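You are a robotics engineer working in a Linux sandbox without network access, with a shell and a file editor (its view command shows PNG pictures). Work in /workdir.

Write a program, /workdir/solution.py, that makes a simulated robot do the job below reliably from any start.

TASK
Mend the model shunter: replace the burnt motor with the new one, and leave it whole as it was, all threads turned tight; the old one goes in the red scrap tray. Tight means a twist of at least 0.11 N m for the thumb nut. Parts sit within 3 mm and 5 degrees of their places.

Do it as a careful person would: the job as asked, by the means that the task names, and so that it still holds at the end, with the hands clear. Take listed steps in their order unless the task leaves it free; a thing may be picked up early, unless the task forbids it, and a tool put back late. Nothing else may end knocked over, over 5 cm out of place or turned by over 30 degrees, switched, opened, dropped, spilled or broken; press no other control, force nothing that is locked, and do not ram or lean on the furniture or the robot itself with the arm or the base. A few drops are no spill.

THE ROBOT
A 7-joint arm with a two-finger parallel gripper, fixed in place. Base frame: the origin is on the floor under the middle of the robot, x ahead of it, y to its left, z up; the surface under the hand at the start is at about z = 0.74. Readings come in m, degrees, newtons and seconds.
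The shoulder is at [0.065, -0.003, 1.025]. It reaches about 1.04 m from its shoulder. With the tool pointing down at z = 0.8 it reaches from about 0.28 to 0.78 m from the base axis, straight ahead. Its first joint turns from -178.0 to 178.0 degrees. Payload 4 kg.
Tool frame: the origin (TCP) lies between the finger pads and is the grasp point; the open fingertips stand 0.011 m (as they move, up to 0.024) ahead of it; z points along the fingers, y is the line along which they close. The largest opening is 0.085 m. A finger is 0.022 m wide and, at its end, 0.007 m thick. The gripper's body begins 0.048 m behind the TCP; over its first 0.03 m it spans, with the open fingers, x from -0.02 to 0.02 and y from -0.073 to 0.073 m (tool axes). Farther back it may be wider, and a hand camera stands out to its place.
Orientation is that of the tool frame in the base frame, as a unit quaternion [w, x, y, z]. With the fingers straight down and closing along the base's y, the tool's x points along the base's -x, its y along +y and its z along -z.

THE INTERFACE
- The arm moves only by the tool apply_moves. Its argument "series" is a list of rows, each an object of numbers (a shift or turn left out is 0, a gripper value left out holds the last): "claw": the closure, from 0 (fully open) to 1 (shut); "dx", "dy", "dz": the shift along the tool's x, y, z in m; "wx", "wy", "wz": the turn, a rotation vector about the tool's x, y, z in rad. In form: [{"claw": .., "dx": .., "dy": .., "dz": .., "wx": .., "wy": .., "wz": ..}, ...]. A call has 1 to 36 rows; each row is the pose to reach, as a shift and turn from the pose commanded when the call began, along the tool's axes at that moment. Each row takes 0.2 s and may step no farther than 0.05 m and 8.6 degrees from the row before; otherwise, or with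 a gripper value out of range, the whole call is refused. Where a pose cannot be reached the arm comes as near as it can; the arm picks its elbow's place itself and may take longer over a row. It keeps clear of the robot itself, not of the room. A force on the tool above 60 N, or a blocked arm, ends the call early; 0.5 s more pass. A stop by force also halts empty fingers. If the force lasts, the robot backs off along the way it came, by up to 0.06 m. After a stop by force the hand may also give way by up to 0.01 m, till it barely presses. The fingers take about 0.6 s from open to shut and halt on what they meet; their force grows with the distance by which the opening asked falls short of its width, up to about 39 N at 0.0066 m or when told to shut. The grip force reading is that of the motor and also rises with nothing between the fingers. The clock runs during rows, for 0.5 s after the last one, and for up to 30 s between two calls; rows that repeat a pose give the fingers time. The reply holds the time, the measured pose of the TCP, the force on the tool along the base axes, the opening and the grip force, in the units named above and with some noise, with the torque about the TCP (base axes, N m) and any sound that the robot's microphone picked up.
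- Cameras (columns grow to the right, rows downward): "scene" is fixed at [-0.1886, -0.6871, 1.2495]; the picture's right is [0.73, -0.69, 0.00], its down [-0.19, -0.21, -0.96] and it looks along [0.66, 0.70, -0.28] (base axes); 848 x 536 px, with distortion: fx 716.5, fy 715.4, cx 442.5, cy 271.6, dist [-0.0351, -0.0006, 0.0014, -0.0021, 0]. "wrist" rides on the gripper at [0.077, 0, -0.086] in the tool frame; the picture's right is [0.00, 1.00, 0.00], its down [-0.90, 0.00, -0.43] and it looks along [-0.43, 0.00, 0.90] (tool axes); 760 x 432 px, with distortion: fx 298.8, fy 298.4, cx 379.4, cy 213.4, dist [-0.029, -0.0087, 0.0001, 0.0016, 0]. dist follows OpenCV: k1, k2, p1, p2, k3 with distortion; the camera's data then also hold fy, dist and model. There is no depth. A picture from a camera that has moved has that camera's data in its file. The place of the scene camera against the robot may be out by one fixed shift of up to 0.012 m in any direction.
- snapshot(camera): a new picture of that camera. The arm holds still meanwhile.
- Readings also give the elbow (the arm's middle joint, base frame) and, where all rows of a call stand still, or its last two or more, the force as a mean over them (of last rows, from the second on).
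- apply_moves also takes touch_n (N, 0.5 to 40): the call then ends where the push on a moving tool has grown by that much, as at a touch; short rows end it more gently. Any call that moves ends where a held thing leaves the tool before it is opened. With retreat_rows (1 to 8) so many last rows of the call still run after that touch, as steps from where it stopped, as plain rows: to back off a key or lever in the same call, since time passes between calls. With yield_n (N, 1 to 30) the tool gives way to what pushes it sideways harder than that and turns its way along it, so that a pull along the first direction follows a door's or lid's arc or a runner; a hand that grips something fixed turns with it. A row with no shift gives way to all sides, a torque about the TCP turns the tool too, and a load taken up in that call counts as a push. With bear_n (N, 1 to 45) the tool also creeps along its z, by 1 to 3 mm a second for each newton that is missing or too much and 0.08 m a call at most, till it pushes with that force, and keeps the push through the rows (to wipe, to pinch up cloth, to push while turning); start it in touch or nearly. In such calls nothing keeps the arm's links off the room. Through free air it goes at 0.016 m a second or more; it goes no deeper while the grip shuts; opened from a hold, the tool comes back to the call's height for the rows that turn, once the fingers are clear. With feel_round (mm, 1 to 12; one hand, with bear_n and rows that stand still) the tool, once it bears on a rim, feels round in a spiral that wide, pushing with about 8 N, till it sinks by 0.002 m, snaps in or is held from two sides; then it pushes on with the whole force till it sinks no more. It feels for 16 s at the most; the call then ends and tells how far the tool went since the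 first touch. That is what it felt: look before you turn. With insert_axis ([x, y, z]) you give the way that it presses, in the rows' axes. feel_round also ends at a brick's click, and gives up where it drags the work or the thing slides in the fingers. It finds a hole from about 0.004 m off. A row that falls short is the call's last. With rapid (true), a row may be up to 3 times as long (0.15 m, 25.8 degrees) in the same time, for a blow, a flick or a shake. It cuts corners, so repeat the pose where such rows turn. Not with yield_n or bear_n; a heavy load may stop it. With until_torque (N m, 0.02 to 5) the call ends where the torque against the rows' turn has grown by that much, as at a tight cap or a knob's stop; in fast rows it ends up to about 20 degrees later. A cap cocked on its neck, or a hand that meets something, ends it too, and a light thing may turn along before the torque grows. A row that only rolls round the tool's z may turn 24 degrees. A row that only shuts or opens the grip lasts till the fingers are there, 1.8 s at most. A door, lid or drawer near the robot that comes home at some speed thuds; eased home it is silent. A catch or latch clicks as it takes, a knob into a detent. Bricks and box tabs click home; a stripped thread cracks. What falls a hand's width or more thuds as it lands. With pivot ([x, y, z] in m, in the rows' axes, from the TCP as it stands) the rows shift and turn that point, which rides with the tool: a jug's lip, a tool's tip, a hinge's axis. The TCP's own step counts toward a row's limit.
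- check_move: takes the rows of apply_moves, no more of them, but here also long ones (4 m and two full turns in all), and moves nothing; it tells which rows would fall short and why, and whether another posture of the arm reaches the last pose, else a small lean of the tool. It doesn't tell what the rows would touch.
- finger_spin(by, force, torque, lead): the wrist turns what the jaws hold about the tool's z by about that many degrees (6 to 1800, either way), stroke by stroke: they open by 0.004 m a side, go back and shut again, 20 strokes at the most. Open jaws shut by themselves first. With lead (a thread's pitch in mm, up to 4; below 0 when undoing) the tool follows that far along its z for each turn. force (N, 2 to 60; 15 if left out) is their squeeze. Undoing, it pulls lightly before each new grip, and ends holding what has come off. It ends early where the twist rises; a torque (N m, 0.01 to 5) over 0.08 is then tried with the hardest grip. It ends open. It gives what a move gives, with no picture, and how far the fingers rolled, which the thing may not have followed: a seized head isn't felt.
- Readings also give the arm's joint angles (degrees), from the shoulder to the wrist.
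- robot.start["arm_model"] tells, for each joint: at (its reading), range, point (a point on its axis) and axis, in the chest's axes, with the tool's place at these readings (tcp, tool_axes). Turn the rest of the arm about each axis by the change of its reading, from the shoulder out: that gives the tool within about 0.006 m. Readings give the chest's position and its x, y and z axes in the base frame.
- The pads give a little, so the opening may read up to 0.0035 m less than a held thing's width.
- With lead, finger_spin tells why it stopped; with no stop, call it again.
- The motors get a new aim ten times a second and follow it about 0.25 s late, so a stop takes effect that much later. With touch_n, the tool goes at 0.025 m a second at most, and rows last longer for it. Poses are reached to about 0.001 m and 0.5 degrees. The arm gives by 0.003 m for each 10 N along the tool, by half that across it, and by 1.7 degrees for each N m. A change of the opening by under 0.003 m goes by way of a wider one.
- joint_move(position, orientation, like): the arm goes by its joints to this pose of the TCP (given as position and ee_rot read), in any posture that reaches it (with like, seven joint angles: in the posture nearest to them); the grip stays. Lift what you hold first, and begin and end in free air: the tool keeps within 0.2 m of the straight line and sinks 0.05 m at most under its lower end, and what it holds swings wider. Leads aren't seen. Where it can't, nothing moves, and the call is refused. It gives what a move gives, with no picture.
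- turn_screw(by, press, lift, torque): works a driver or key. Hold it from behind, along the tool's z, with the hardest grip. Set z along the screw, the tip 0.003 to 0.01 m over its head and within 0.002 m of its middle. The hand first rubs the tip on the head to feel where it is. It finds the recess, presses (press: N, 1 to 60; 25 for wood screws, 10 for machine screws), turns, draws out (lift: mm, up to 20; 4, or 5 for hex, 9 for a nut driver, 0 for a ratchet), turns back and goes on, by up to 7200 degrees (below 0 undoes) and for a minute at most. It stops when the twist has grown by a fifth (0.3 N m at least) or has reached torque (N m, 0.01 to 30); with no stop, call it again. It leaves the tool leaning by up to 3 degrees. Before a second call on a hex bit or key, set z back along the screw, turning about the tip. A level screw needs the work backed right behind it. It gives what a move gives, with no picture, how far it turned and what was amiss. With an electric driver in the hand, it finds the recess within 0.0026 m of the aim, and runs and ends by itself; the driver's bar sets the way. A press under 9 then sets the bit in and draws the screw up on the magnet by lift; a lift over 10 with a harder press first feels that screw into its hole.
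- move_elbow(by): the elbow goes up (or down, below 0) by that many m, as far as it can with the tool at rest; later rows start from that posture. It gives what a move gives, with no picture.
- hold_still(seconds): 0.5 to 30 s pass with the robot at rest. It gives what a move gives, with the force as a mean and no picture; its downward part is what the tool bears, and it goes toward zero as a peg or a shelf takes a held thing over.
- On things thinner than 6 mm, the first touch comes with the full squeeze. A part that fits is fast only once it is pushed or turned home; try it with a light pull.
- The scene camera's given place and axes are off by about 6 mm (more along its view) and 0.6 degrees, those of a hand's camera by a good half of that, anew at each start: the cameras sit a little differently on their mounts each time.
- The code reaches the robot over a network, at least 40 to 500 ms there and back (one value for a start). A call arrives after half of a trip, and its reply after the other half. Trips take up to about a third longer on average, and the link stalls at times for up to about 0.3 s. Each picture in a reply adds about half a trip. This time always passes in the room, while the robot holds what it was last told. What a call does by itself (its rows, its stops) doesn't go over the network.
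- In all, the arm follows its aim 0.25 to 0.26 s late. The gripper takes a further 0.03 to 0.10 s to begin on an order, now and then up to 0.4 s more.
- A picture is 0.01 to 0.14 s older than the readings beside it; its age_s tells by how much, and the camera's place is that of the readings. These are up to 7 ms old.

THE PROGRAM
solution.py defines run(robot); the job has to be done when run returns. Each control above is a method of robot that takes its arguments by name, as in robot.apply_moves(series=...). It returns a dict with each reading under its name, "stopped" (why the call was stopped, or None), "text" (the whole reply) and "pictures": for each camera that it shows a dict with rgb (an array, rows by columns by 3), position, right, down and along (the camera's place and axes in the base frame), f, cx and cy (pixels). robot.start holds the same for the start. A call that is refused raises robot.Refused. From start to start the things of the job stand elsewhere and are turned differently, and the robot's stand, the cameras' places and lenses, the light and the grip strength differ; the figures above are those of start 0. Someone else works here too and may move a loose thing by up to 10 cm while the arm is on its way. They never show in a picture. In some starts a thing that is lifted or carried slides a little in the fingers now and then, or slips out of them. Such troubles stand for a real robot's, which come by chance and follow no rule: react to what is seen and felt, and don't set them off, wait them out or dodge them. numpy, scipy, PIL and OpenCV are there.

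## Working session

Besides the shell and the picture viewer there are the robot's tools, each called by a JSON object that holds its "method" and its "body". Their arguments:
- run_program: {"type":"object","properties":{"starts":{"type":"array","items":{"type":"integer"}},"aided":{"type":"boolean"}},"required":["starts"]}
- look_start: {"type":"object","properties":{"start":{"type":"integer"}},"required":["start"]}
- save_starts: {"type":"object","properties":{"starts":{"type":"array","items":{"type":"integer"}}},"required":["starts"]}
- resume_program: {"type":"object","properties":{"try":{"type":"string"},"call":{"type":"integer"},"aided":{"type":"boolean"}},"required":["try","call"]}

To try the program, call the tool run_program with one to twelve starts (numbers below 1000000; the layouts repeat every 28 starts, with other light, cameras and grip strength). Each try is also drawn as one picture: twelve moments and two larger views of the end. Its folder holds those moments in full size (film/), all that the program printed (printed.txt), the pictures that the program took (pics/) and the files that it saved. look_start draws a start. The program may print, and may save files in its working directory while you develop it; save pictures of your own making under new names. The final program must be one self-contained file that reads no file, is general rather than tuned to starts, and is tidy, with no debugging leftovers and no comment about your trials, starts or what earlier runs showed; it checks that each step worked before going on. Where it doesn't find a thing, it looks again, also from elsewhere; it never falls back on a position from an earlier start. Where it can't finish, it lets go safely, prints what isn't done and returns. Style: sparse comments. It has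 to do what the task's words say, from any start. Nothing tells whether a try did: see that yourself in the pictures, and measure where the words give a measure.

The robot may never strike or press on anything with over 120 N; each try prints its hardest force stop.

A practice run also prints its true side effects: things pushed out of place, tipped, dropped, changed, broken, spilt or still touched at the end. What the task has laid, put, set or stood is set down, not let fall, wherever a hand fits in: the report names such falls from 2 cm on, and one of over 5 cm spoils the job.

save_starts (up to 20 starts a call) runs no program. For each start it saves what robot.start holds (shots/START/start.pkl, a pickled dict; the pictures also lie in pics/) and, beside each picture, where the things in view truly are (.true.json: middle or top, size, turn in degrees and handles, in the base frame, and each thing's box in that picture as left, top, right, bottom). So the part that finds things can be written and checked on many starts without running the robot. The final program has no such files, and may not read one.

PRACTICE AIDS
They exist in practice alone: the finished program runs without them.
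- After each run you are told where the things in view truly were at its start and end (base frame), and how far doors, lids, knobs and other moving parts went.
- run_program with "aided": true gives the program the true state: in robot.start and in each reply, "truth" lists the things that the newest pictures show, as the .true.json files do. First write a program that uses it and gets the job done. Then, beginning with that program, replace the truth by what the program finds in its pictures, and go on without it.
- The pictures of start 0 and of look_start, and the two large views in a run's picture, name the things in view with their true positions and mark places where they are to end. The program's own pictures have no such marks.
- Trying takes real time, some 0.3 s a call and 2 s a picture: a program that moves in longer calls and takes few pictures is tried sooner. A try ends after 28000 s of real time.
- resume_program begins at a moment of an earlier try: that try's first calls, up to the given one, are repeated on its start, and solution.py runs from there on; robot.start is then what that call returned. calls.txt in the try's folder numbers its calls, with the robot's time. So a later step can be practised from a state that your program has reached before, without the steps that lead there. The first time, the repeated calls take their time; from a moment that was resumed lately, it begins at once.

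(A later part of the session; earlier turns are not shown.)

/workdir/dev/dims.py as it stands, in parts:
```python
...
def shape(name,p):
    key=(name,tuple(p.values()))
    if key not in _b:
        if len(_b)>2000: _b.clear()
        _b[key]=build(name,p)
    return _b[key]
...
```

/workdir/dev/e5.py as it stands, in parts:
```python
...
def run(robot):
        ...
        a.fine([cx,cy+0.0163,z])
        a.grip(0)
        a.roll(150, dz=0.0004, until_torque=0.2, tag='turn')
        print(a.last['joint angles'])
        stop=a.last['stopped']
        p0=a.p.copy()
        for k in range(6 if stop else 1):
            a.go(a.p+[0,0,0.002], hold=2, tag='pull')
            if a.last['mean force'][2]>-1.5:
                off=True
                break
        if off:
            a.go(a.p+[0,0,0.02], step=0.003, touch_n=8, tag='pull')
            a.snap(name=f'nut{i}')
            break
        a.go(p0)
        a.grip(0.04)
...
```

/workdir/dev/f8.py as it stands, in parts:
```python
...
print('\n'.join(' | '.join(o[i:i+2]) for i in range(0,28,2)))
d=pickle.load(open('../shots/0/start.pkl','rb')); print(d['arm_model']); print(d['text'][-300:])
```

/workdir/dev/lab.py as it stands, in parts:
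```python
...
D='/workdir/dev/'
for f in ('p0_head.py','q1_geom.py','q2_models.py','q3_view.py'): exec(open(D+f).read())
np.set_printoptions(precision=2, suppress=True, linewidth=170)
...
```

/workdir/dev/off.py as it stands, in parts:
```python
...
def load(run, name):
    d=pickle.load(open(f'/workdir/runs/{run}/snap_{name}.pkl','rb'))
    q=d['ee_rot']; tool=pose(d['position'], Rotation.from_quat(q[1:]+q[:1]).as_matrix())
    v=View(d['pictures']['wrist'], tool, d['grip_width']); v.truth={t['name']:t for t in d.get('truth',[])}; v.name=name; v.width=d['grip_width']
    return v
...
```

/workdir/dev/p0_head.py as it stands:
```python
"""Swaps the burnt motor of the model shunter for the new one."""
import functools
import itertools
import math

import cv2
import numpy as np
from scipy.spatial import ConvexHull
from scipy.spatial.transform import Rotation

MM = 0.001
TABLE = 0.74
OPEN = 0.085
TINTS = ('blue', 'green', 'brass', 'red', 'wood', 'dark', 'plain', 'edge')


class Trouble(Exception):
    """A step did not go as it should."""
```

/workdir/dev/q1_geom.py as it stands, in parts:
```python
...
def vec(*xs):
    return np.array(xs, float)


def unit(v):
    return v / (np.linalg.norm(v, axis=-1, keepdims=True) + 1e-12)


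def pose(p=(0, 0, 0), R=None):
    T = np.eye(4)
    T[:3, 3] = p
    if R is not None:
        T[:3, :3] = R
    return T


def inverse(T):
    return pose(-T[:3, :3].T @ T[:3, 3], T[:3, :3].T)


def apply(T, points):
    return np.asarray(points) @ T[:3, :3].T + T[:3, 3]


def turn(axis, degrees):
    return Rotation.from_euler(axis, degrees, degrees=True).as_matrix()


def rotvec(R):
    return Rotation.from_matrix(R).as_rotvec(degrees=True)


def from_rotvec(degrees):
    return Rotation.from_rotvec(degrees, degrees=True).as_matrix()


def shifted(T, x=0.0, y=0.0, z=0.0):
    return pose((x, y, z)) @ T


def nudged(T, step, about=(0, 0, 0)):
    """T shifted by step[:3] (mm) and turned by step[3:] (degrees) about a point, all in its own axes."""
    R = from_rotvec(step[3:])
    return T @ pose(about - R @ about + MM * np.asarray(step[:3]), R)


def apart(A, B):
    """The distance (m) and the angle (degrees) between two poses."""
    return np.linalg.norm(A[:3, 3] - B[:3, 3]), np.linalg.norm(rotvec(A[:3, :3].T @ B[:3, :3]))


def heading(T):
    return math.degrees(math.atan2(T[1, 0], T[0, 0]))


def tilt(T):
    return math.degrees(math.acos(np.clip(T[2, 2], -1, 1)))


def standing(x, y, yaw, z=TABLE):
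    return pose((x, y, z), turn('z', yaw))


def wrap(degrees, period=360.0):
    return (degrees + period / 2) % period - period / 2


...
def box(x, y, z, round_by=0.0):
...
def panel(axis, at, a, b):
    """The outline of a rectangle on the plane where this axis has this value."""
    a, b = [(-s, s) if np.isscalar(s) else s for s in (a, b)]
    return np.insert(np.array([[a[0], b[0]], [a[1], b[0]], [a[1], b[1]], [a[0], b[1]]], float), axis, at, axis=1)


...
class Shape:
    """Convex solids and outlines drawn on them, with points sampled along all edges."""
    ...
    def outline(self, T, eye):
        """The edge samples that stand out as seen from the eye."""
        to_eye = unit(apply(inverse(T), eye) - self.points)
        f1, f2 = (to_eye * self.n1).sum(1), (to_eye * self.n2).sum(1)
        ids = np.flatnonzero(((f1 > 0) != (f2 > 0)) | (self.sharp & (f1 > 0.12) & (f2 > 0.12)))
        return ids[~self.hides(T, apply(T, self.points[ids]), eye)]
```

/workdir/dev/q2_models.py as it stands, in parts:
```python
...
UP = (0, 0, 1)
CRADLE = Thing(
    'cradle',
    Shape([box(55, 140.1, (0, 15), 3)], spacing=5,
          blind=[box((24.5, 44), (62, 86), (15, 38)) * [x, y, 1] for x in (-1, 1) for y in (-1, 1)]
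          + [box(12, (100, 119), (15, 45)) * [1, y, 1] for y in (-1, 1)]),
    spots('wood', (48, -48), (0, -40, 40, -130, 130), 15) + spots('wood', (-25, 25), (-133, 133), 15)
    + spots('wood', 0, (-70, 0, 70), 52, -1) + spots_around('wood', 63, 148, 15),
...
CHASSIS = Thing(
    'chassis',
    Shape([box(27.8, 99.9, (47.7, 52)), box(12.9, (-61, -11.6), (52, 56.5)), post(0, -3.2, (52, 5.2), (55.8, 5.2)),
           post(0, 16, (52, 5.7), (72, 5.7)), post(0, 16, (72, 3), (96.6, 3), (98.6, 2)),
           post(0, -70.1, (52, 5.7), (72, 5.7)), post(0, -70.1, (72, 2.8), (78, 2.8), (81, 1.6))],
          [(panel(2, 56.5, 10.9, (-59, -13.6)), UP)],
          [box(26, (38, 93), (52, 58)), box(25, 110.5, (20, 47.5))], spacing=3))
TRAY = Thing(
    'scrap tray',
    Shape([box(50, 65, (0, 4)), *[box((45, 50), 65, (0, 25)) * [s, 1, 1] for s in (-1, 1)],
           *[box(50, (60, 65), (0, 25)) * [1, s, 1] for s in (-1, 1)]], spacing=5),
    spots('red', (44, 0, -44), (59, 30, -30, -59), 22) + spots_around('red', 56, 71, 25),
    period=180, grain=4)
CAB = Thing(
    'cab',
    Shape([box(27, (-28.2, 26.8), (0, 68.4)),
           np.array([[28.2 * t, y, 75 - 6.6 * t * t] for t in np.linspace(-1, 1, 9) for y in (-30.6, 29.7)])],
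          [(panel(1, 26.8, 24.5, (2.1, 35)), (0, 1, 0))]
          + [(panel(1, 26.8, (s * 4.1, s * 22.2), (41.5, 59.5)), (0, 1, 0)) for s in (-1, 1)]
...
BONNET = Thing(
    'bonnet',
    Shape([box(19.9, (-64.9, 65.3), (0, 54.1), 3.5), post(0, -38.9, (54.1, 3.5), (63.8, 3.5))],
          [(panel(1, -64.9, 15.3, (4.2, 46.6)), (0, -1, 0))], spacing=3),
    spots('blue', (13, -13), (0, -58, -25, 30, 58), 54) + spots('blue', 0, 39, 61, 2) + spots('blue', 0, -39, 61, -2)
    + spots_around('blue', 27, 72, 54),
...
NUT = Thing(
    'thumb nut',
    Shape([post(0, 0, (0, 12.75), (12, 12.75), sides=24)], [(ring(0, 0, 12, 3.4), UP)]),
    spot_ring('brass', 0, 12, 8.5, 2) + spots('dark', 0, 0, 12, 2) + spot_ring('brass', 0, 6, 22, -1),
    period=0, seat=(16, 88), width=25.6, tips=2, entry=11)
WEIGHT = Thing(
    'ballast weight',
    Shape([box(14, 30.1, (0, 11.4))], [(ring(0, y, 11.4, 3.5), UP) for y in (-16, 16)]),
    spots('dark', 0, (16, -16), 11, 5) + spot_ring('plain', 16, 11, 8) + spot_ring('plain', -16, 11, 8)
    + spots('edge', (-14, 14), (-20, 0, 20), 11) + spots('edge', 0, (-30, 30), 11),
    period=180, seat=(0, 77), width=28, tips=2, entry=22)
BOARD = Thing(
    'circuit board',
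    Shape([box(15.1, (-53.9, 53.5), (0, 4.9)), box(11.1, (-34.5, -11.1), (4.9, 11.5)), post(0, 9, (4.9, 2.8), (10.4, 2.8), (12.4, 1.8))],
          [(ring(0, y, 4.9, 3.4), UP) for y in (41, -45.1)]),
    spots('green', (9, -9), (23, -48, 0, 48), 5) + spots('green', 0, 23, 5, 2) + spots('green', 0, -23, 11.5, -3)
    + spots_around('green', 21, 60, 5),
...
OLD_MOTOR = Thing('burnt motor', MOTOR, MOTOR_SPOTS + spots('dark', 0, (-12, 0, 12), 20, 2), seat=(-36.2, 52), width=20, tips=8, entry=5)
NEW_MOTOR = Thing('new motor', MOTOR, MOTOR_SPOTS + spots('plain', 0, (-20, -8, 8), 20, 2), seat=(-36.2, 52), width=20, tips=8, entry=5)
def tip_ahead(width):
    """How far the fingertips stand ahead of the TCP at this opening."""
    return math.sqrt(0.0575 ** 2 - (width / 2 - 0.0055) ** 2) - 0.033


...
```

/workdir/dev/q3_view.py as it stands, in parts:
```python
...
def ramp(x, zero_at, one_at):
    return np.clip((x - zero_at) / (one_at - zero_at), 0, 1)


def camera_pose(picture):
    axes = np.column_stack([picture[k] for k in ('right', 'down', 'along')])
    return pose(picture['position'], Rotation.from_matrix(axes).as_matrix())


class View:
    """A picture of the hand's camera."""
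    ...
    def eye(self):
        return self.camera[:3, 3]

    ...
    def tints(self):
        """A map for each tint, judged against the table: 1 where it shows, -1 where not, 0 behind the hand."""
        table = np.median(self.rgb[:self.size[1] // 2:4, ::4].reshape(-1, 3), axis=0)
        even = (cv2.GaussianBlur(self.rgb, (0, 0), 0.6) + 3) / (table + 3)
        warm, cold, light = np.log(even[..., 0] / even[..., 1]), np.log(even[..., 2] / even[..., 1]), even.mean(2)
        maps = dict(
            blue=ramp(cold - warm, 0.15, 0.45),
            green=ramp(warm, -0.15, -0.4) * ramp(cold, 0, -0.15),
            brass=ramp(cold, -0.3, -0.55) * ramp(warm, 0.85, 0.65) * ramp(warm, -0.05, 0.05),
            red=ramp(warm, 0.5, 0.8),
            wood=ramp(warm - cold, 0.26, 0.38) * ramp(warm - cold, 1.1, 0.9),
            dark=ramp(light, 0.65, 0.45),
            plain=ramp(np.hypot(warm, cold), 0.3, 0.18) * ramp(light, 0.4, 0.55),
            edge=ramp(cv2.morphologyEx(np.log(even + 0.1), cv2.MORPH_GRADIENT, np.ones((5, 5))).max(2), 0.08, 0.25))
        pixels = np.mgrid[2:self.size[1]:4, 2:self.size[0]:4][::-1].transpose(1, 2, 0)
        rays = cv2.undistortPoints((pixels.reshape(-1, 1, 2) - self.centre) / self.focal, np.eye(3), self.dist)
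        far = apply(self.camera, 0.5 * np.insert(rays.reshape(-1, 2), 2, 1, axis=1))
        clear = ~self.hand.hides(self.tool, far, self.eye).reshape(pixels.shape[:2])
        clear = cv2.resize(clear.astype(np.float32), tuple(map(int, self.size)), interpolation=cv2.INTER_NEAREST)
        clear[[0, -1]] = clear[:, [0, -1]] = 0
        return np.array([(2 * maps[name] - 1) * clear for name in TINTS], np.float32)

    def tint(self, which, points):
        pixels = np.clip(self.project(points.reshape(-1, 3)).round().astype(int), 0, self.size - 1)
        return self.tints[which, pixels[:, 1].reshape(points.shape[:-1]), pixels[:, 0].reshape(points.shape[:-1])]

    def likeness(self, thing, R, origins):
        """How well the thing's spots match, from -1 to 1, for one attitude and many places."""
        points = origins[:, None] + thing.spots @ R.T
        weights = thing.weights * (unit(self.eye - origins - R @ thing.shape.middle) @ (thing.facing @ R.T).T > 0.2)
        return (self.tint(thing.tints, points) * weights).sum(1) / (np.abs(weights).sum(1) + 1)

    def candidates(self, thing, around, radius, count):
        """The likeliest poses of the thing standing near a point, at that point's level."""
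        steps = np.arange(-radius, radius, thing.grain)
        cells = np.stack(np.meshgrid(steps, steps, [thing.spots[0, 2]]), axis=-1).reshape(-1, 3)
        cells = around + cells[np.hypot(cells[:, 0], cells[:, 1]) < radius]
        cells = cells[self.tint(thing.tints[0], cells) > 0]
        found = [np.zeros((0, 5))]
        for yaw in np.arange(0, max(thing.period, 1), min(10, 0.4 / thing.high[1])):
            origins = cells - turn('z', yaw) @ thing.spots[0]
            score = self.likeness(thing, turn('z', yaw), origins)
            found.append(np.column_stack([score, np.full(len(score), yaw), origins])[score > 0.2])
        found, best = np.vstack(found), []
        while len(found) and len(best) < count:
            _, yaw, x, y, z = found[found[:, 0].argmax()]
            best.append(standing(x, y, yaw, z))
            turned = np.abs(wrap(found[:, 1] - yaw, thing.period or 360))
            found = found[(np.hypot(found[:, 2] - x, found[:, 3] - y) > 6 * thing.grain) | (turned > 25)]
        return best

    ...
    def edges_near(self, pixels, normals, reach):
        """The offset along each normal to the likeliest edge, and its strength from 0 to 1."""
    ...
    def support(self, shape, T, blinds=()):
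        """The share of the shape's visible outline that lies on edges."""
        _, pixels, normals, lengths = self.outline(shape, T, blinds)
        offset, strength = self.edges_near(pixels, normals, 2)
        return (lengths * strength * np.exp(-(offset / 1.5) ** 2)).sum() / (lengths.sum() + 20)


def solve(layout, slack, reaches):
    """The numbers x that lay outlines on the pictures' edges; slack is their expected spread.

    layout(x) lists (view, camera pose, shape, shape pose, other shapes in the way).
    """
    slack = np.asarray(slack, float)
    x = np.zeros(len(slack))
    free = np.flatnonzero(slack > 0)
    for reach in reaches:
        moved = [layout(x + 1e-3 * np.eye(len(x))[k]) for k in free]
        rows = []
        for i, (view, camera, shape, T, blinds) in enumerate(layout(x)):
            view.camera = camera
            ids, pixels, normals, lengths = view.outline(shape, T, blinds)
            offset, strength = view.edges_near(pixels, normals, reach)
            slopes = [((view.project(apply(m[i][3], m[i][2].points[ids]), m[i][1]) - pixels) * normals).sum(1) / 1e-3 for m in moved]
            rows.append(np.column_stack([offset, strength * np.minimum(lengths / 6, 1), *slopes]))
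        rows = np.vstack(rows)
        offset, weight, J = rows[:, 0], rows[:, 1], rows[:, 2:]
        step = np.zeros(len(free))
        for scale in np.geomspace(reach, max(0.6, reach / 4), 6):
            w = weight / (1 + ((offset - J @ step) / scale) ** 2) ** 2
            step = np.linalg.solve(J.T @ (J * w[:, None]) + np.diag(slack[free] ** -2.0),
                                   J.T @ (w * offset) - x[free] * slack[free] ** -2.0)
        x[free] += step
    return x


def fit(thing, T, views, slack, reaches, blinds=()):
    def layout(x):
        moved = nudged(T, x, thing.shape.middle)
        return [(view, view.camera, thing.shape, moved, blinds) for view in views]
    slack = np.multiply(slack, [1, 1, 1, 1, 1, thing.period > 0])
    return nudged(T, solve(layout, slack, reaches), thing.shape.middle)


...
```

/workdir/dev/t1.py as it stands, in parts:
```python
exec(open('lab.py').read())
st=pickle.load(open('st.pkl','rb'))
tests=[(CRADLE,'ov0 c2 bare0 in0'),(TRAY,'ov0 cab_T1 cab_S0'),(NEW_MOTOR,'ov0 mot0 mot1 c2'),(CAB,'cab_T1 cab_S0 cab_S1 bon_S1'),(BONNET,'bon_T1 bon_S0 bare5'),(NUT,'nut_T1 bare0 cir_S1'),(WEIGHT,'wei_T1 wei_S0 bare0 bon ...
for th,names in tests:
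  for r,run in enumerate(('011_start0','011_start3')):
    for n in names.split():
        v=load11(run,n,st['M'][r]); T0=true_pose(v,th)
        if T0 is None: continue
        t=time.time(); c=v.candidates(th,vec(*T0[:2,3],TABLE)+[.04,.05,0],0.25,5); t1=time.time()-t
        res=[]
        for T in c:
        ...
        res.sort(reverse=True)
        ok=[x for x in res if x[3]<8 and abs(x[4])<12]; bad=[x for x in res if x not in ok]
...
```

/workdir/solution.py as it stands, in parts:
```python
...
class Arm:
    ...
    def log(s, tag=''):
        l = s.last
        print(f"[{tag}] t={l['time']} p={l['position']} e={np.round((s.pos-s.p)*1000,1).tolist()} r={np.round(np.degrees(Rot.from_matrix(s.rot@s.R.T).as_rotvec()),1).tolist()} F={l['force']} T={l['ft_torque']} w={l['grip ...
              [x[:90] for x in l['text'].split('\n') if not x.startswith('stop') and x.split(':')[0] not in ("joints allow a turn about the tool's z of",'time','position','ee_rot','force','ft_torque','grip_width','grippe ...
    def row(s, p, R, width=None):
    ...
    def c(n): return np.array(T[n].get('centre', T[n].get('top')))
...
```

View /workdir/v/a.png

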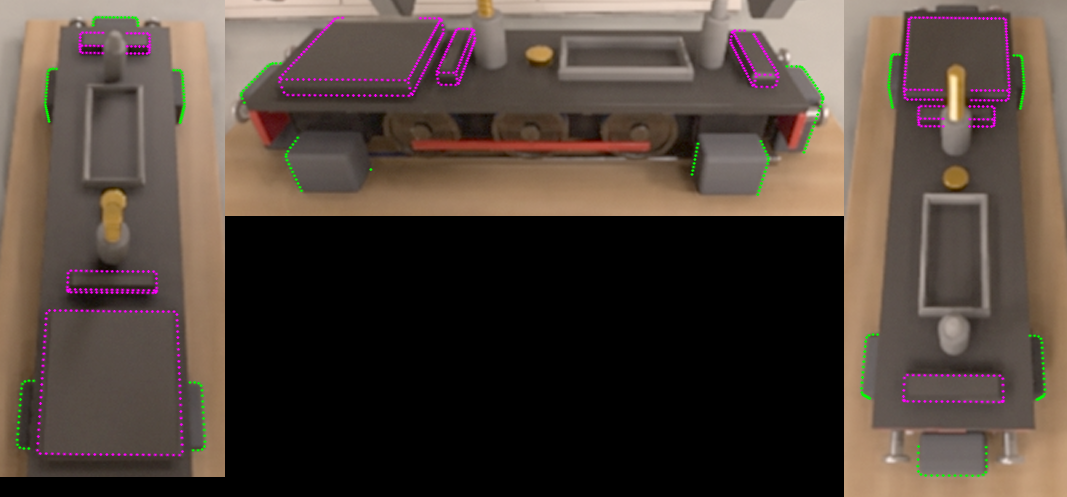

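```bash
cd /workdir/dev; python3 - <<'E'
s=open('q2_models.py').read()
s=s.replace('''    Shape([box(55, 140.1, (0, 15), 3)], spacing=5,
          blind=[box((24.5, 44), (62, 86), (15, 38)) * [x, y, 1] for x in (-1, 1) for y in (-1, 1)]
          + [box(12, (100, 119), (15, 45)) * [1, y, 1] for y in (-1, 1)]),
''','''    Shape([box(55, 140.1, (0, 15), 3), *[box(12, (103, 115), (10, 44), 1.8) * [1, y, 1] for y in (-1, 1)],
           *[box((22.8, 35.8), (64.2, 88), (10, 33.9), 1.8) * [x, y, 1] for x in (-1, 1) for y in (-1, 1)]],
          blind=[box(26, 99, (15, 51))], spacing=4),
''')
s=s.replace('''(81, 1.6))],
          [(panel(2, 56.5, 10.9, (-59, -13.6)), UP)],
          [box(26, (38, 93), (52, 58)), box(25, 110.5, (20, 47.5))], spacing=3))''','''(81, 1.6)),
           box(23.9, (41, 87.2), (52, 58.8)), box(16.9, (25.5, 33), (52, 57.3)), box(16.9, (-91.2, -83), (52, 57.3))],
          [(panel(2, 56.5, 10.9, (-59, -13.6)), UP)], [box(25, 104, (20, 47.5))], spacing=3))''')
open('q2_models.py','w').write(s)
s=open('q3_view.py').read()
s=s.replace("green=ramp(warm, -0.15, -0.4) * ramp(cold, 0, -0.15)","green=ramp(warm, -0.05, -0.15) * ramp(cold, 0.06, -0.02)")
s=s.replace("wood=ramp(warm - cold, 0.26, 0.38)","wood=ramp(warm - cold, 0.17, 0.3)")
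s=s.replace("@ (thing.facing @ R.T).T > 0.2)","@ (thing.facing @ R.T).T > 0.15)")
s=s.replace('''            _, yaw, x, y, z = found[found[:, 0].argmax()]
            best.append(standing(x, y, yaw, z))
            turned = np.abs(wrap(found[:, 1] - yaw, thing.period or 360))
            found = found[(np.hypot(found[:, 2] - x, found[:, 3] - y) > 6 * thing.grain) | (turned > 25)]
''','''            score, yaw, x, y, z = found[found[:, 0].argmax()]
            turned = wrap(found[:, 1] - yaw, thing.period or 360)
            near = (np.hypot(found[:, 2] - x, found[:, 3] - y) < 6 * thing.grain) & (np.abs(turned) < 25)
            top = near & (found[:, 0] > score - 0.04)
            best.append(standing(*found[top, 2:4].mean(0), yaw + turned[top].mean(), z))
            found = found[~near]
''')
s=s.replace('''        """The share of the shape's visible outline that lies on edges."""
        _, pixels, normals, lengths = self.outline(shape, T, blinds)
        offset, strength = self.edges_near(pixels, normals, 2)
        return (lengths * strength * np.exp(-(offset / 1.5) ** 2)).sum() / (lengths.sum() + 20)
''','''        """The share of the shape's visible outline that lies on edges, lengthwise and crosswise alike."""
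        ids, pixels, normals, lengths = self.outline(shape, T, blinds)
        offset, strength = self.edges_near(pixels, normals, 2)
        weights = lengths * (unit(shape.steps[ids])[:, :2] ** 2).T
        return (weights @ (strength * np.exp(-(offset / 1.5) ** 2)) / (weights.sum(1) + 5)).mean()
''')
open('q3_view.py','w').write(s)
E
cat > q4_arm.py <<'E'


# ---------------------------------------------------------------- the arm

def hand_down(x, y, z, towards):
    """The hand pointing down, with its camera on the side of this heading."""
    return pose((x, y, z), turn('z', towards) @ np.diag([1.0, -1.0, -1.0]))


class Arm:
    def __init__(self, robot):
        self.robot = robot
        self.note(robot.start)
        model = robot.start['arm_model']
        points = np.array(model['point']) + robot.start['chest position']
        self.shoulder = vec(*points[0, :2], points[1, 2])
        self.reach = np.linalg.norm(points[3] - points[1]) + np.linalg.norm(points[5] - points[3]) - 0.016
        self.hand = np.linalg.norm(np.subtract(model['tcp'], model['point'][5]))

    def note(self, reply):
        w, x, y, z = reply['ee_rot']
        self.tool = pose(reply['position'], Rotation.from_quat([x, y, z, w]).as_matrix())
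        self.width, self.joints = reply['grip_width'], reply['joint angles']
        self.force, self.torque = vec(*reply.get('mean force', reply['force'])), vec(*reply['ft_torque'])
        self.stopped = reply.get('stopped')

    def bearing(self, T):
        return math.degrees(math.atan2(*(T[:3, 3] - self.shoulder)[1::-1]))

    def twist(self, T):
        """About what the last joint reads at this pose."""
        return wrap(heading(T) - self.bearing(T))

    def reachable(self, T, least=0):
        """The pose, leaning outwards about the fingertips as far as the arm's length demands."""
        axis = turn('z', self.bearing(T)) @ vec(0, -1, 0)
        for lean in range(least, 50):
            leaning = nudged(T, [0, 0, 0, *(T[:3, :3].T @ axis * lean)], vec(0, 0, 0.02))
            if np.linalg.norm(apply(leaning, (0, 0, -self.hand)) - self.shoulder) <= self.reach:
                return leaning
        raise Trouble('a place is out of reach')

    def call(self, rows, width=None, **options):
        if width is not None:
            rows = [dict(row, claw=1 - width / OPEN) for row in rows]
        self.note(self.robot.apply_moves(series=[{k: float(v) for k, v in row.items()} for row in rows], **options))
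        return bool(self.stopped)

    def follow(self, poses, width=None, **options):
        """Runs through the poses; tells whether something stopped the arm."""
        while poses:
            steps = [inverse(self.tool) @ T for T in poses[:36]]
            steps = list(itertools.takewhile(lambda step: apart(step, np.eye(4))[1] < 170, steps))
            rows = [dict(zip(('dx', 'dy', 'dz', 'wx', 'wy', 'wz'), [*s[:3, 3], *np.radians(rotvec(s[:3, :3]))])) for s in steps]
            if self.call(rows, width, **options):
                return True
            poses = poses[len(rows):]
            if poses and apart(self.tool, poses[0])[0] > 0.049:
                raise Trouble('the arm fell short')
        return False

    def leg(self, A, B, stride, eased=True):
        spin = self.twist(B) - self.twist(A) + wrap(self.bearing(B) - self.bearing(A))
        if abs(wrap(spin)) < 3:
            spin = wrap(spin)
        rest = rotvec((turn('z', spin) @ A[:3, :3]).T @ B[:3, :3])
        count = max(apart(A, B)[0] / stride, (abs(spin) + np.linalg.norm(rest)) / 7.5)
        shares = np.linspace(0, 1, 1 + max(1, math.ceil(count * (math.pi / 2 if eased else 1) - 0.2)))[1:]
        if eased:
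            shares = (1 - np.cos(math.pi * shares)) / 2
        return [pose(A[:3, 3] + s * (B - A)[:3, 3], turn('z', s * spin) @ A[:3, :3] @ from_rotvec(s * rest)) for s in shares]

    def go(self, *stops, width=None, stride=0.036):
        poses = [self.tool]
        for T in stops:
            if apart(poses[-1], T)[0] > MM or T is stops[-1]:
                poses += self.leg(poses[-1], T, stride) + [T]
        if self.follow(poses[1:-1], width):
            raise Trouble(f'the arm was stopped: {self.stopped}')
        if apart(self.tool, stops[-1])[0] > 0.012:
            raise Trouble('the arm fell short')

    def settle(self, T, within=0.3 * MM):
        for _ in range(4):
            distance, angle = apart(self.tool, T)
            if distance < within and angle < 0.2:
                return
            self.go(T)

    def feel(self, T, force, stride=2 * MM, **options):
        """Moves gently towards the pose; tells whether it met something on the way."""
        return self.follow(self.leg(self.tool, T, stride, eased=False), touch_n=force, **options)

    def roll(self, degrees, rise=0.0, pace=12, width=None, **options):
        """Turns the hand about its axis, anticlockwise as seen from above; gives the turn made."""
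        before = heading(self.tool)
        shares = np.linspace(0, 1, 1 + math.ceil(abs(degrees) / pace))[1:]
        self.call([dict(wz=-math.radians(degrees) * s, dz=-rise * s) for s in shares], width, **options)
        return degrees / 2 + wrap(heading(self.tool) - before - degrees / 2)

    def grip(self, width):
        self.call([{}], width)

    def rest(self):
        self.note(self.robot.hold_still(seconds=0.5))

    def straighten(self, T):
        """Goes to the pose by the joints, ending with the elbow up."""
        x, y, z, w = Rotation.from_matrix(T[:3, :3]).as_quat().tolist()
        like = [self.bearing(T), 35, 0, 75, 0, 70, self.twist(T)]
        try:
            self.note(self.robot.joint_move(position=T[:3, 3].tolist(), orientation=[w, x, y, z], like=like))
        except self.robot.Refused:
            pass

    @property
    def upright(self):
        return abs(self.joints[2]) < 20 and abs(self.joints[6] - self.twist(self.tool)) < 40
E
cat > q5_job.py <<'E'


# ---------------------------------------------------------------- the job

FLAT = (4, 4, 0, 0, 0, 5)
FREE = (4, 4, 3, 5, 5, 8)
SURVEY = [(0.55, y, 1.02, 90) for y in (0.0, 0.22, -0.22, 0.44, -0.44)] + [(0.45, y, 1.08, 100 * y) for y in (0.0, 0.3, -0.3)]
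THREAD = 6 * MM
PITCH = 1 * MM
TIGHT = 0.16


def belief(thing, T, views, blinds):
    """Above 0 where the pictures bear out this pose."""
    edges, tints = match(thing, T, views, blinds)
    return min(edges + tints / 2 - 0.7, edges - 0.3, tints - 0.15)


def over(thing, T, point, margin=0.0):
    """Whether the point lies over the thing's footprint."""
    local = apply(inverse(T), point)[:2]
    return bool((local > thing.low[:2] - margin).all() and (local < thing.high[:2] + margin).all())


def gap(a, A, b, B):
    """The room between the footprints of two things."""
    def beyond(thing, T, points):
        local = apply(inverse(T), points)[:, :2]
        return max((local.min(0) - thing.high[:2]).max(), (thing.low[:2] - local.max(0)).max())
    return max(beyond(a, A, apply(B, b.shape.corners)), beyond(b, B, apply(A, a.shape.corners)))


def facing_like(thing, T, model):
    """T turned by the thing's symmetry to head as nearly as it can like the model pose."""
    by = wrap(heading(model) - heading(T))
    return T @ pose(R=turn('z', thing.period * round(by / thing.period) if thing.period else by))


def squared(part, grip):
    """The part's pose in the hand once the pads have centred and squared it."""
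    R = Rotation.align_vectors([[0, np.sign(grip[1, 0]), 0]], [grip[:3, 0]])[0].as_matrix() @ grip[:3, :3]
    point = vec(0, 0, part.tips)
    return pose(apply(grip, point) * [1, 0, 1] - R @ point, R)


class Job:
    def __init__(self, robot):
        self.robot, self.arm = robot, Arm(robot)
        self.mount = inverse(self.arm.tool) @ camera_pose(robot.start['pictures']['wrist'])
        self.at = {}
        self.held, self.grip = None, None
        self.surveys = []
        self.nut_tight = True

    # ------------------------------------------------------------ looking

    def look(self):
        self.arm.rest()
        picture = self.robot.snapshot(camera='wrist')['pictures']['wrist']
        if self.held:
            self.at[self.held] = self.arm.tool @ self.grip
        return View(picture, self.arm.tool, self.mount, self.arm.width)

    def look_twice(self, tool, spread=0.035):
        """Two pictures, from either side of the pose."""
        stops = [self.arm.reachable(tool @ pose((0, side * spread, 0))) for side in (-1, 1)]
        views = []
        for stop in sorted(stops, key=lambda T: apart(T, self.arm.tool)[0]):
            self.travel(stop)
            views.append(self.look())
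        return views

    def blinds(self, thing):
        return [(other.shape, T) for other, T in self.at.items() if other is not thing]

    def aboard(self, T):
        return CHASSIS in self.at and T[2, 3] > TABLE + 0.03 and over(CHASSIS, self.at[CHASSIS], T[:3, 3], 0.01)

    def seat(self, part):
        return self.at[CHASSIS] @ part.seat

    def refine(self, thing, T, views, reaches=(8, 5, 3, 2)):
        """The pose near T that the pictures show, and the belief in it."""
        blinds = [] if thing is CRADLE and CRADLE not in self.at else self.blinds(thing)
        if thing.width:
            T = fit(thing, T, views, FREE, reaches, blinds)
            if tilt(T) < 4:
                floor = TABLE if abs(T[2, 3] - TABLE) < 2.5 * MM else T[2, 3]
                T = fit(thing, standing(*T[:2, 3], heading(T), floor), views, FLAT, (3, 2), blinds)
        else:
            T = fit(thing, T, views, FLAT, reaches, blinds)
        return T, belief(thing, T, views, blinds)

    def search(self, thing, views, around, radius):
        """The thing's pose near this point, or None."""
        guesses = [T for view in views for T in view.candidates(thing, vec(*around[:2], TABLE), radius, 5)]
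        if thing.width:
            middle = self.at[CHASSIS][:3, 3] + vec(0, 0, thing.seat[2, 3])
            guesses = [T for T in guesses if not over(CHASSIS, self.at[CHASSIS], T[:3, 3])]
            if thing is not NEW_MOTOR or self.place(OLD_MOTOR) != 'seat':
                guesses += [T for T in views[0].candidates(thing, middle, 0.11, 4) if self.aboard(T)]
        found = [self.refine(thing, T, views, (12, 8, 5, 3, 2)) for T in guesses]
        found = [(T, trust) for T, trust in found if trust > 0 and self.possible(thing, T)]
        return max(found, key=lambda pair: pair[1])[0] if found else None

    def possible(self, thing, T):
        twin = {OLD_MOTOR: NEW_MOTOR, NEW_MOTOR: OLD_MOTOR}.get(thing)
        if twin in self.at and apart(T, self.at[twin])[0] < 0.015:
            return False
        return -4 * MM < apply(T, thing.shape.corners)[:, 2].min() - TABLE < (0.11 if self.aboard(T) else 0.02)

    def hunt(self, thing):
        """Looks for the thing from high up, starting where it was last."""
        last = self.at.pop(thing, None)
        for x, y, z, towards in sorted(SURVEY, key=lambda s: (s[3] != 90, 0 if last is None else abs(s[1] - last[1, 3]))):
            views = self.look_twice(hand_down(x, y, z, towards), 0.045)
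            self.surveys.append(views)
            T = self.search(thing, views, (x, y), 0.42)
            if T is not None:
                return T if last is None else facing_like(thing, T, last)
        if last is not None:
            self.at[thing] = last
        raise Trouble(f'the {thing.name} is not to be found')

    def move_shunter(self, thing, T):
        """Takes note that the cradle or the chassis stands at T, with all that it carries."""
        motion = T @ inverse(self.at[thing])
        for other in [o for o, P in self.at.items() if o in (thing, CHASSIS) or (o is not self.held and self.aboard(P))]:
            self.at[other] = motion @ self.at[other]

    def follow_shunter(self, views):
        """Brings the shunter's place up to date; tells whether it still stood about where it was."""
        last = self.at[CRADLE]
        T, trust = self.refine(CRADLE, last, views)
        if trust <= 0:
            T = self.hunt(CRADLE)
            self.at[CRADLE] = last
        self.move_shunter(CRADLE, T)
        if trust > 0:
            self.move_shunter(CHASSIS, fit(CHASSIS, self.at[CHASSIS], views, FLAT, (4, 3, 2), self.blinds(CHASSIS)))
        return trust > 0 and apart(T, last)[0] < 0.01

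    def inspect(self, thing):
        """Looks at the thing from close by, and for it elsewhere if it has gone."""
        for _ in range(6):
            if thing not in self.at:
                self.at[thing] = self.hunt(thing)
            views = self.look_twice(self.viewpoint(thing))
            if self.aboard(self.at[thing]) and not self.follow_shunter(views):
                continue
            last = self.at[thing]
            T, trust = self.refine(thing, last, views)
            if self.place(thing) == 'seat':
                seated = self.seat(thing)
                near = fit(thing, seated, views, FLAT, (3, 2), self.blinds(thing))
                doubt = belief(thing, near, views, self.blinds(thing))
                if doubt > max(0, trust - 0.05) or (thing is OLD_MOTOR and doubt > -0.3):
                    T, trust = seated if thing is OLD_MOTOR else near, 1
            if trust <= 0:
                T = self.search(thing, views, last[:3, 3], 0.14)
            self.at[thing] = self.hunt(thing) if T is None else facing_like(thing, T, last)
            if T is not None and apart(self.at[thing], last)[0] < 0.02 and apart(self.at[thing], last)[1] < 40:
                return
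        raise Trouble(f'the {thing.name} is not seen clearly')

    def place(self, part):
        """Where the part was last seen to be."""
        T = self.at.get(part)
        if T is None or not part.width:
            return 'unknown'
        distance, angle = apart(facing_like(part, T, self.seat(part)), self.seat(part))
        if distance < 2.2 * MM and angle < 3:
            return 'seat'
        if TRAY in self.at and all(over(TRAY, self.at[TRAY], p, -3 * MM) for p in apply(T, part.shape.corners)):
            return 'tray'
        clear = gap(part, T, CRADLE, self.at[CRADLE]) > 0.01
        return 'table' if clear and tilt(T) < 4 and T[2, 3] < TABLE + 0.01 else 'astray'

    def calibrate(self):
        """Finds the shunter, and from several sides of it how the camera sits on the hand."""
        self.at.clear()
        cradle = self.hunt(CRADLE)
        ways = [cradle, cradle @ pose(R=turn('z', 180))]
        cradle = max(ways, key=lambda T: sum(match(part, T @ part.seat, self.surveys[-1])[1] for part in (CAB, BONNET)))
        self.at = {CRADLE: cradle, CHASSIS: cradle, CAB: cradle @ CAB.seat, BONNET: cradle @ BONNET.seat}
        views, middle = [], apply(cradle, (0, 0, 0.06))
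        for twist, lean in ((90, 0), (90, -20), (145, -20), (0, 0), (-90, -20), (-90, 0)):
            tool = hand_down(*middle, self.arm.bearing(cradle) + twist) @ pose(R=turn('y', lean)) @ pose((-0.02, 0, -0.145))
            self.travel(self.arm.reachable(tool))
            views.append(self.look())

        def arrange(x):
            chassis = nudged(cradle, x[6:12])
            return nudged(self.mount, x[:6]), {CRADLE: nudged(chassis, x[12:]), CHASSIS: chassis,
                                               CAB: chassis @ CAB.seat, BONNET: chassis @ BONNET.seat}

        def layout(x):
            mount, at = arrange(x)
            return [(view, view.tool @ mount, thing.shape, T, [(o.shape, P) for o, P in at.items() if o is not thing])
                    for view in views for thing, T in at.items()]

        slack = [4, 4, 4, 0.5, 0.5, 0.5, *FLAT, 0.5, 0.5, 0, 0, 0, 0.3]
        mount, self.at = arrange(solve(layout, slack, (16, 12, 8, 6, 4, 3, 2, 2)))
        for view in views:
            view.camera = view.tool @ mount
        if min(match(thing, self.at[thing], [view], self.blinds(thing))[0] for view in views for thing in (CRADLE, BONNET)) < 0.3:
            return False
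        self.mount = mount
        for view in itertools.chain(*self.surveys):
            view.camera = view.tool @ mount
        self.at.update({part: self.seat(part) for part in (NUT, WEIGHT, BOARD, OLD_MOTOR)})
        return True

    # ------------------------------------------------------------ moving about

    def skyline(self):
        """A height that clears all things."""
        tops = [apply(T, thing.shape.corners)[:, 2].max() for thing, T in self.at.items() if thing is not self.held]
        return max(tops, default=TABLE + 0.14) + 0.01

    def raised(self, tool):
        """The pose, lifted so that the fingers and what they hold clear all things."""
        lowest = tool[2, 3] - 0.028
        if self.held:
            lowest = min(lowest, apply(tool @ self.grip, self.held.shape.corners)[:, 2].min())
        return self.arm.reachable(shifted(tool, z=max(0, self.skyline() - lowest)))

    def travel(self, tool):
        """Goes up, across and, if need be, down to the pose."""
        if not self.held and (self.arm.width < OPEN - 0.003 or not self.arm.upright):
            self.arm.go(self.raised(self.arm.tool))
            if not self.arm.upright:
                self.arm.go(self.arm.reachable(shifted(self.arm.tool, z=max(0, 0.96 - self.arm.tool[2, 3]))))
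                self.arm.straighten(self.arm.tool)
        self.arm.go(self.raised(self.arm.tool), self.raised(tool), tool, width=None if self.held else OPEN)

    def get_ready(self):
        """Brings the elbow up and the wrist round, high over the table."""
        self.arm.go(shifted(self.arm.tool, z=max(0, 1.08 - self.arm.tool[2, 3])), width=OPEN)
        for x, z in ((0.48, 1.08), (0.38, 1.13), (0.48, 1.08), (0.32, 1.2), (0.48, 1.08)):
            self.arm.straighten(hand_down(x, 0, z, 90))
            if self.arm.upright and abs(self.arm.twist(self.arm.tool) - 90) < 10:
                return
        raise Trouble('the arm finds no working posture')

    def grip_pose(self, part, T):
        """Where the hand takes the part, with the camera at the part's rear unless that is awkward."""
        def awkward(tool):
            camera = apply(tool, (0.09, 0, -0.08))
            behind = (camera - self.at[CRADLE][:3, 3]) @ (turn('z', 90 * round(self.arm.bearing(self.at[CRADLE]) / 90)))[:, 0]
            return 2 * (abs(self.arm.twist(tool)) > 150) + (behind > 0.14) + (camera[2] < TABLE + 0.09)
        ways = [self.arm.reachable(T @ hand_down(0, 0, part.tips + tip_ahead(part.width), side)) for side in (90, -90)]
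        tool = min(ways, key=awkward)
        reach = part.width / 2 + 0.016
        tips = apply(tool, box(0.011, reach, (0, tip_ahead(part.width))))
        return shifted(tool, z=max(0, TABLE + 0.7 * MM - tips[:, 2].min()))

    def tray_pose(self):
        """The hand over the tray, leaning outwards with the camera on the far side."""
        tray = self.at[TRAY]
        return self.arm.reachable(hand_down(*tray[:2, 3], TABLE + 0.036, self.arm.bearing(tray)) @ pose((-0.014, 0, 0)), 15)

    def viewpoint(self, thing):
        if thing is TRAY or self.place(thing) == 'tray':
            return self.raised(shifted(self.tray_pose() @ pose((-0.06, 0, 0)), z=0.13))
        tool = self.grip_pose(thing, self.at[thing])
        return self.raised(hand_down(*tool[:2, 3], tool[2, 3] + 0.06, heading(tool)))

    # ------------------------------------------------------------ taking

    def reach_for(self, part):
        """Lowers the open fingers round the part."""
        T = self.at[part]
        tool = self.grip_pose(part, T)
        above = tool @ pose((0, 0, part.tips - part.high[2] - 0.008))
        self.travel(self.raised(above))
        self.arm.go(above, width=min(OPEN, part.width + 0.018))
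        if self.arm.feel(tool, 4, 4 * MM):
            raise Trouble(f'the fingers met something at the {part.name}')
        view = self.look()
        seen = T if part is OLD_MOTOR and self.aboard(T) else fit(part, T, [view], FLAT, (8, 5, 3, 2), self.blinds(part))
        if belief(part, seen, [view], self.blinds(part)) < (-0.3 if seen is T else -0.1) or apart(seen, T)[0] > 4 * MM:
            raise Trouble(f'the {part.name} has moved')
        self.at[part] = seen
        self.arm.settle(self.grip_pose(part, seen), 0.4 * MM)

    def close_on(self, part, squeeze=OPEN):
        self.arm.grip(max(0.0, part.width - squeeze))
        if abs(self.arm.width - part.width) > 4 * MM:
            raise Trouble(f'the fingers do not hold the {part.name}')

    def take(self, part):
        T = self.at[part]
        guided = self.aboard(T)
        self.reach_for(part)
        if part is NUT and apart(T, self.seat(NUT))[0] < THREAD + 2 * MM:
            self.unscrew()
        else:
            self.close_on(part)
            self.held, self.grip = part, squared(part, inverse(self.arm.tool) @ self.at[part])
        self.draw_out(part.entry + 0.006 if guided else 0.012, 14 if part is CAB else 6)

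    def draw_out(self, height, force):
        """Lifts the held part off its guides, or leaves it there if it sticks."""
        part, start = self.held, self.arm.tool
        stuck = self.arm.feel(shifted(start, z=height), force)
        if stuck and self.holding():
            stuck = self.arm.feel(shifted(self.arm.tool, z=height), force, yield_n=2)
        if not self.holding():
            raise Trouble(f'the {part.name} slipped out')
        if stuck:
            self.arm.feel(start, force)
            self.let_go()
            raise Trouble(f'the {part.name} is stuck')

    def holding(self):
        if self.held and self.arm.width < self.held.width - 5 * MM:
            self.held = None
        return self.held is not None

    def check_hold(self):
        """Measures how the part sits in the hand, and objects if it has slid."""
        part, view = self.held, self.look()
        if not self.holding():
            raise Trouble(f'the {part.name} slipped out')
        expected = view.tool @ self.grip
        loose = fit(part, expected, [view], (1, 3, 3, 6, 0, 1), (12, 8, 5, 3, 2))
        step = inverse(expected) @ loose
        if abs(step[2, 3]) > 2 * MM or tilt(step) > 2.5 or belief(part, loose, [view], []) < -0.1:
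            self.grip = inverse(view.tool) @ loose
            raise Trouble(f'the {part.name} slid in the fingers')
        self.grip = inverse(view.tool) @ fit(part, expected, [view], (1, 3, 0, 0, 0, 1), (8, 5, 3, 2))
        return view

    # ------------------------------------------------------------ putting

    def let_go(self):
        part, self.held = self.held, None
        self.at[part] = self.arm.tool @ self.grip
        self.arm.grip(min(OPEN, part.width + 0.018))

    def back_off(self):
        """Draws the open fingers up and away."""
        self.arm.feel(self.arm.tool @ pose((0, 0, -0.012)), 6, 4 * MM)
        self.arm.go(self.raised(self.arm.tool))

    def set_down(self, tool, floor):
        """Lowers the held part under this pose till it touches a surface at about this height."""
        part = self.held
        tool = shifted(tool, z=floor - apply(tool @ self.grip, part.shape.corners)[:, 2].min())
        self.arm.go(shifted(tool, z=0.03))
        early = self.arm.feel(shifted(tool, z=5 * MM), 2.5, 5 * MM)
        if not early:
            self.arm.feel(shifted(tool, z=-0.012), 2.5, 1.5 * MM)
        if not self.holding():
            raise Trouble(f'the {part.name} slipped out')
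        self.let_go()
        self.at[part] = standing(*self.at[part][:2, 3], heading(self.at[part]), floor)
        self.back_off()

    def free_spot(self, part):
        """A bare place on the table near the part's seat, with room for the hand."""
        def room(T):
            return min(gap(part, T, thing, P) - (0.06 if max(part.high[2], thing.high[2]) > 0.05 else 0.04)
                       for thing, P in self.at.items() if thing is not part and not self.aboard(P))

        def bare(T):
            points = apply(T, np.mgrid[-1:1:7j, -1:1:9j, 0:1].reshape(3, -1).T * (part.high + 0.025))
            shown = [np.minimum(view.tint(TINTS.index('plain'), points), -view.tint(TINTS.index('edge'), points))
                     for view in itertools.chain(*self.surveys)]
            return (np.max(shown, axis=0) > 0).all()

        seat = self.seat(part)
        apron = vec(0, 0, 0) if part.high[2] < 0.05 else apply(self.at[CRADLE], (0, 0.3 if part is CAB else 0.15, 0)) - seat[:3, 3] - vec(0.22, 0, 0)
        places = [standing(x, y, heading(seat)) for x in np.arange(0.34, 0.64, 0.01) for y in np.arange(-0.4, 0.48, 0.01)
                  if 0.36 < math.hypot(x, y) < 0.68]
        for T in sorted(places, key=lambda T: np.linalg.norm((T[:3, 3] - seat[:3, 3] - apron)[:2])):
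            if room(T) > 0 and bare(T):
                return T
        raise Trouble(f'there is no room for the {part.name}')

    def park(self):
        tool = self.free_spot(self.held) @ inverse(self.grip)
        self.travel(self.raised(tool))
        try:
            self.check_hold()
        except Trouble:
            if not self.held:
                raise
        self.set_down(tool, TABLE)

    def scrap(self):
        for _ in range(4):
            self.travel(self.viewpoint(TRAY))
            T, trust = self.refine(TRAY, self.at[TRAY], [self.look()], (16, 10, 6, 3, 2))
            self.at[TRAY] = T if trust > 0 else self.hunt(TRAY)
            if trust > 0:
                self.travel(self.raised(self.tray_pose()))
                return self.set_down(self.tray_pose(), TABLE + 4 * MM)
        raise Trouble('the scrap tray is not seen clearly')

    def install(self):
        part = self.held
        seat = facing_like(part, self.seat(part), self.seat(part))
        self.travel(self.raised(seat @ pose((0, 3 * MM * (part is CAB), 0)) @ inverse(self.grip)))
        view = self.check_hold()
        cradle, trust = self.refine(CRADLE, self.at[CRADLE], [view])
        if trust < -0.2 or apart(cradle, self.at[CRADLE])[0] > 1.5 * MM:
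            raise Trouble('the shunter has moved')
        tool = seat @ inverse(self.grip)
        depth = THREAD if part is NUT else 0.0
        for aside in (0, 1, -1, 2, -2):
            aim = seat @ pose((0, aside * MM, 0)) @ inverse(self.grip)
            if self.arm.feel(shifted(aim, z=part.entry + 3 * MM), 4, 4 * MM):
                break
            self.arm.settle(shifted(aim, z=part.entry + 3 * MM))
            self.arm.feel(shifted(self.arm.tool, z=depth - part.entry - 7 * MM), 4, 1.5 * MM)
            if self.holding() and (self.arm.tool[2, 3] - tool[2, 3] > depth + MM or part is CAB):
                self.arm.call([{}] * 10, bear_n=14 if part is CAB else 5, yield_n=1.5)
            if not self.holding():
                raise Trouble(f'the {part.name} slipped out')
            if self.arm.tool[2, 3] - tool[2, 3] < depth + 1.2 * MM:
                if part is NUT:
                    self.screw_down()
                else:
                    self.let_go()
                self.at[part] = seat
                return self.back_off()
            self.arm.feel(shifted(self.arm.tool, z=tool[2, 3] + part.entry + 3 * MM - self.arm.tool[2, 3]), 6)
        raise Trouble(f'the {part.name} does not go in')

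    # ------------------------------------------------------------ the thumb nut

    def regrip_nut(self, twist, height, squeeze):
        """Takes the nut anew, with the wrist at this twist and the nut this high over its seat."""
        self.held = None
        self.arm.grip(NUT.width + 0.012)
        self.arm.roll(30 * round((twist - self.arm.twist(self.arm.tool)) / 30))
        nut = standing(*self.at[NUT][:2, 3], heading(self.arm.tool) - 90, self.seat(NUT)[2, 3] + height)
        self.arm.settle(nut @ hand_down(0, 0, NUT.tips + tip_ahead(NUT.width), 90), 0.5 * MM)
        self.close_on(NUT, squeeze)
        self.at[NUT] = nut
        return squared(NUT, inverse(self.arm.tool) @ nut)

    def unscrew(self):
        self.nut_tight = False
        height = max(0.0, self.at[NUT][2, 3] - self.seat(NUT)[2, 3])
        for stroke in range(22):
            grip = self.regrip_nut(-90, min(height, THREAD), OPEN)
            start, late = self.arm.tool, height > THREAD - 0.8 * PITCH
            height += PITCH / 360 * self.arm.roll(180, PITCH / 2 + 2 * MM * late, until_torque=0.15 if late and stroke else 0.4)
            if late and not self.arm.feel(shifted(self.arm.tool, z=8 * MM), 3) and self.arm.tool[2, 3] > start[2, 3] + 6 * MM:
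                self.held, self.grip = NUT, grip
                return
        raise Trouble('the thumb nut does not come off')

    def screw_down(self):
        self.at[NUT], self.held = self.arm.tool @ self.grip, None
        height = THREAD
        self.close_on(NUT, 2.5 * MM)
        for stroke in range(22):
            if stroke:
                self.regrip_nut(90, max(height, 0), 2.5 * MM)
            height += PITCH / 360 * self.arm.roll(-180, -PITCH / 2 - MM * (stroke < 2), until_torque=0.08)
            if self.arm.stopped:
                break
        for _ in range(4):
            self.regrip_nut(90, 0, OPEN)
            self.arm.rest()
            slack = self.arm.torque[2]
            self.arm.roll(-60, pace=1.7, until_torque=TIGHT)
            if self.arm.stopped:
                self.arm.rest()
                self.nut_tight = self.arm.torque[2] - slack > 0.12
                break
        self.arm.grip(NUT.width + 0.012)

    # ------------------------------------------------------------ the whole

    def bring(self, part, goal):
        """Moves the part to its seat, the table or the tray, and sees that it is there."""
        snag = 'it does not stay there'
        for _ in range(10):
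            try:
                self.inspect(part)
                place = self.place(part)
                if place == goal and (part is not NUT or goal != 'seat' or self.nut_tight):
                    return
                if goal == 'seat' and self.unseen:
                    pass
                self.take(part)
                if goal == 'tray':
                    self.scrap()
                elif goal == 'table' or place == 'astray':
                    self.park()
                else:
                    self.install()
            except Trouble as trouble:
                snag = trouble
                self.recover()
        raise Trouble(f'the {part.name} did not get to the {goal} ({snag})')

    unseen = False

    def recover(self):
        """Ends with an empty hand, clear of everything."""
        try:
            if self.holding():
                self.park()
        except Trouble:
            if self.holding():
                raise
        self.arm.grip(min(OPEN, max(self.arm.width + 0.012, 0.04)))
        self.back_off()

    def mend(self):
        self.get_ready()
        if not any(self.calibrate() for _ in range(3)):
            raise Trouble('the shunter is not seen clearly')
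        for thing in (TRAY, NEW_MOTOR):
            self.at[thing] = self.hunt(thing)
        for part in (CAB, BONNET, NUT, WEIGHT, BOARD):
            self.bring(part, 'table')
        self.bring(OLD_MOTOR, 'tray')
        for part in (NEW_MOTOR, BOARD, WEIGHT, NUT, BONNET, CAB):
            self.follow_shunter(self.look_twice(self.raised(self.grip_pose(part, self.seat(part)) @ pose((0, 0, -0.06))))) if part is NEW_MOTOR else None
            self.bring(part, 'seat')
        self.travel(hand_down(0.5, 0, 1.02, 90))


def run(robot):
    job = Job(robot)
    try:
        job.mend()
        print('The shunter is mended.')
    except (Trouble, robot.Refused) as trouble:
        print(f'Not done: {trouble}.')
E
cat > dbg.py <<'E'


# ---- development logging only
import pickle as _pk, sys as _sys, time as _tm
np.set_printoptions(precision=2, suppress=True, linewidth=200)
_N={CRADLE:'service cradle',CHASSIS:'shunter chassis',TRAY:'scrap tray',CAB:'shunter cab',BONNET:'long bonnet',NUT:'thumb nut',WEIGHT:'ballast weight',BOARD:'circuit board',OLD_MOTOR:'burnt motor',NEW_MOTOR:'new motor'}
_log=open('log.txt','w',buffering=1); _S=dict(n=0,t=0,truth={},calls=0,brief=[])
def _p(*a): print(f"{_S['t']:6.1f} #{_S['calls']}",*a,file=_log)
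def _b(*a): _p('**',*a); _S['brief'].append(f"{_S['t']:.0f} "+' '.join(map(str,a)))
def _who(): 
    f=_sys._getframe(2); o=[]
    while f and len(o)<3:
        n=f.f_code.co_name
        if not n.startswith(('_','<')) and n not in('call','follow','note'): o.append(n)
        f=f.f_back
    return '<'.join(o)
_note=Arm.note
def _n(self,r):
    _note(self,r); _S['t']=r['time']; _S['calls']+=1
    extra=[x[:110] for x in r['text'].split('\n') if x.split(':')[0] not in ("stopped","joints allow a turn about the tool's z of",'time','position','ee_rot','force','mean force','ft_torque','grip_width','gripper_force','joint angles','elbow','chest position','chest axes','truth')] if _S['calls']>1 else []
    _p(_who(),np.round(self.tool[:3,3]*1000,1).tolist(),f'h{heading(self.tool):.1f} t{180-tilt(self.tool):.1f}','F',self.force.tolist(),'T',self.torque.tolist(),f"w{self.width*1000:.1f} g{r['gripper_force']} j3={self.joints[2]:.0f} j7={self.joints[6]:.0f}",(self.stopped or '')[:70],*extra)
    h=r.get('heard')
    if h and 'nothing' not in str(h): _b('heard',h)
Arm.note=_n
def _true(thing):
    t=_S['truth'].get(_N[thing])
    if t is None: return None
    R=turn('z',t['yaw']+90); c=np.array(t['centre'])-R@(thing.shape.middle*[1,1,0])
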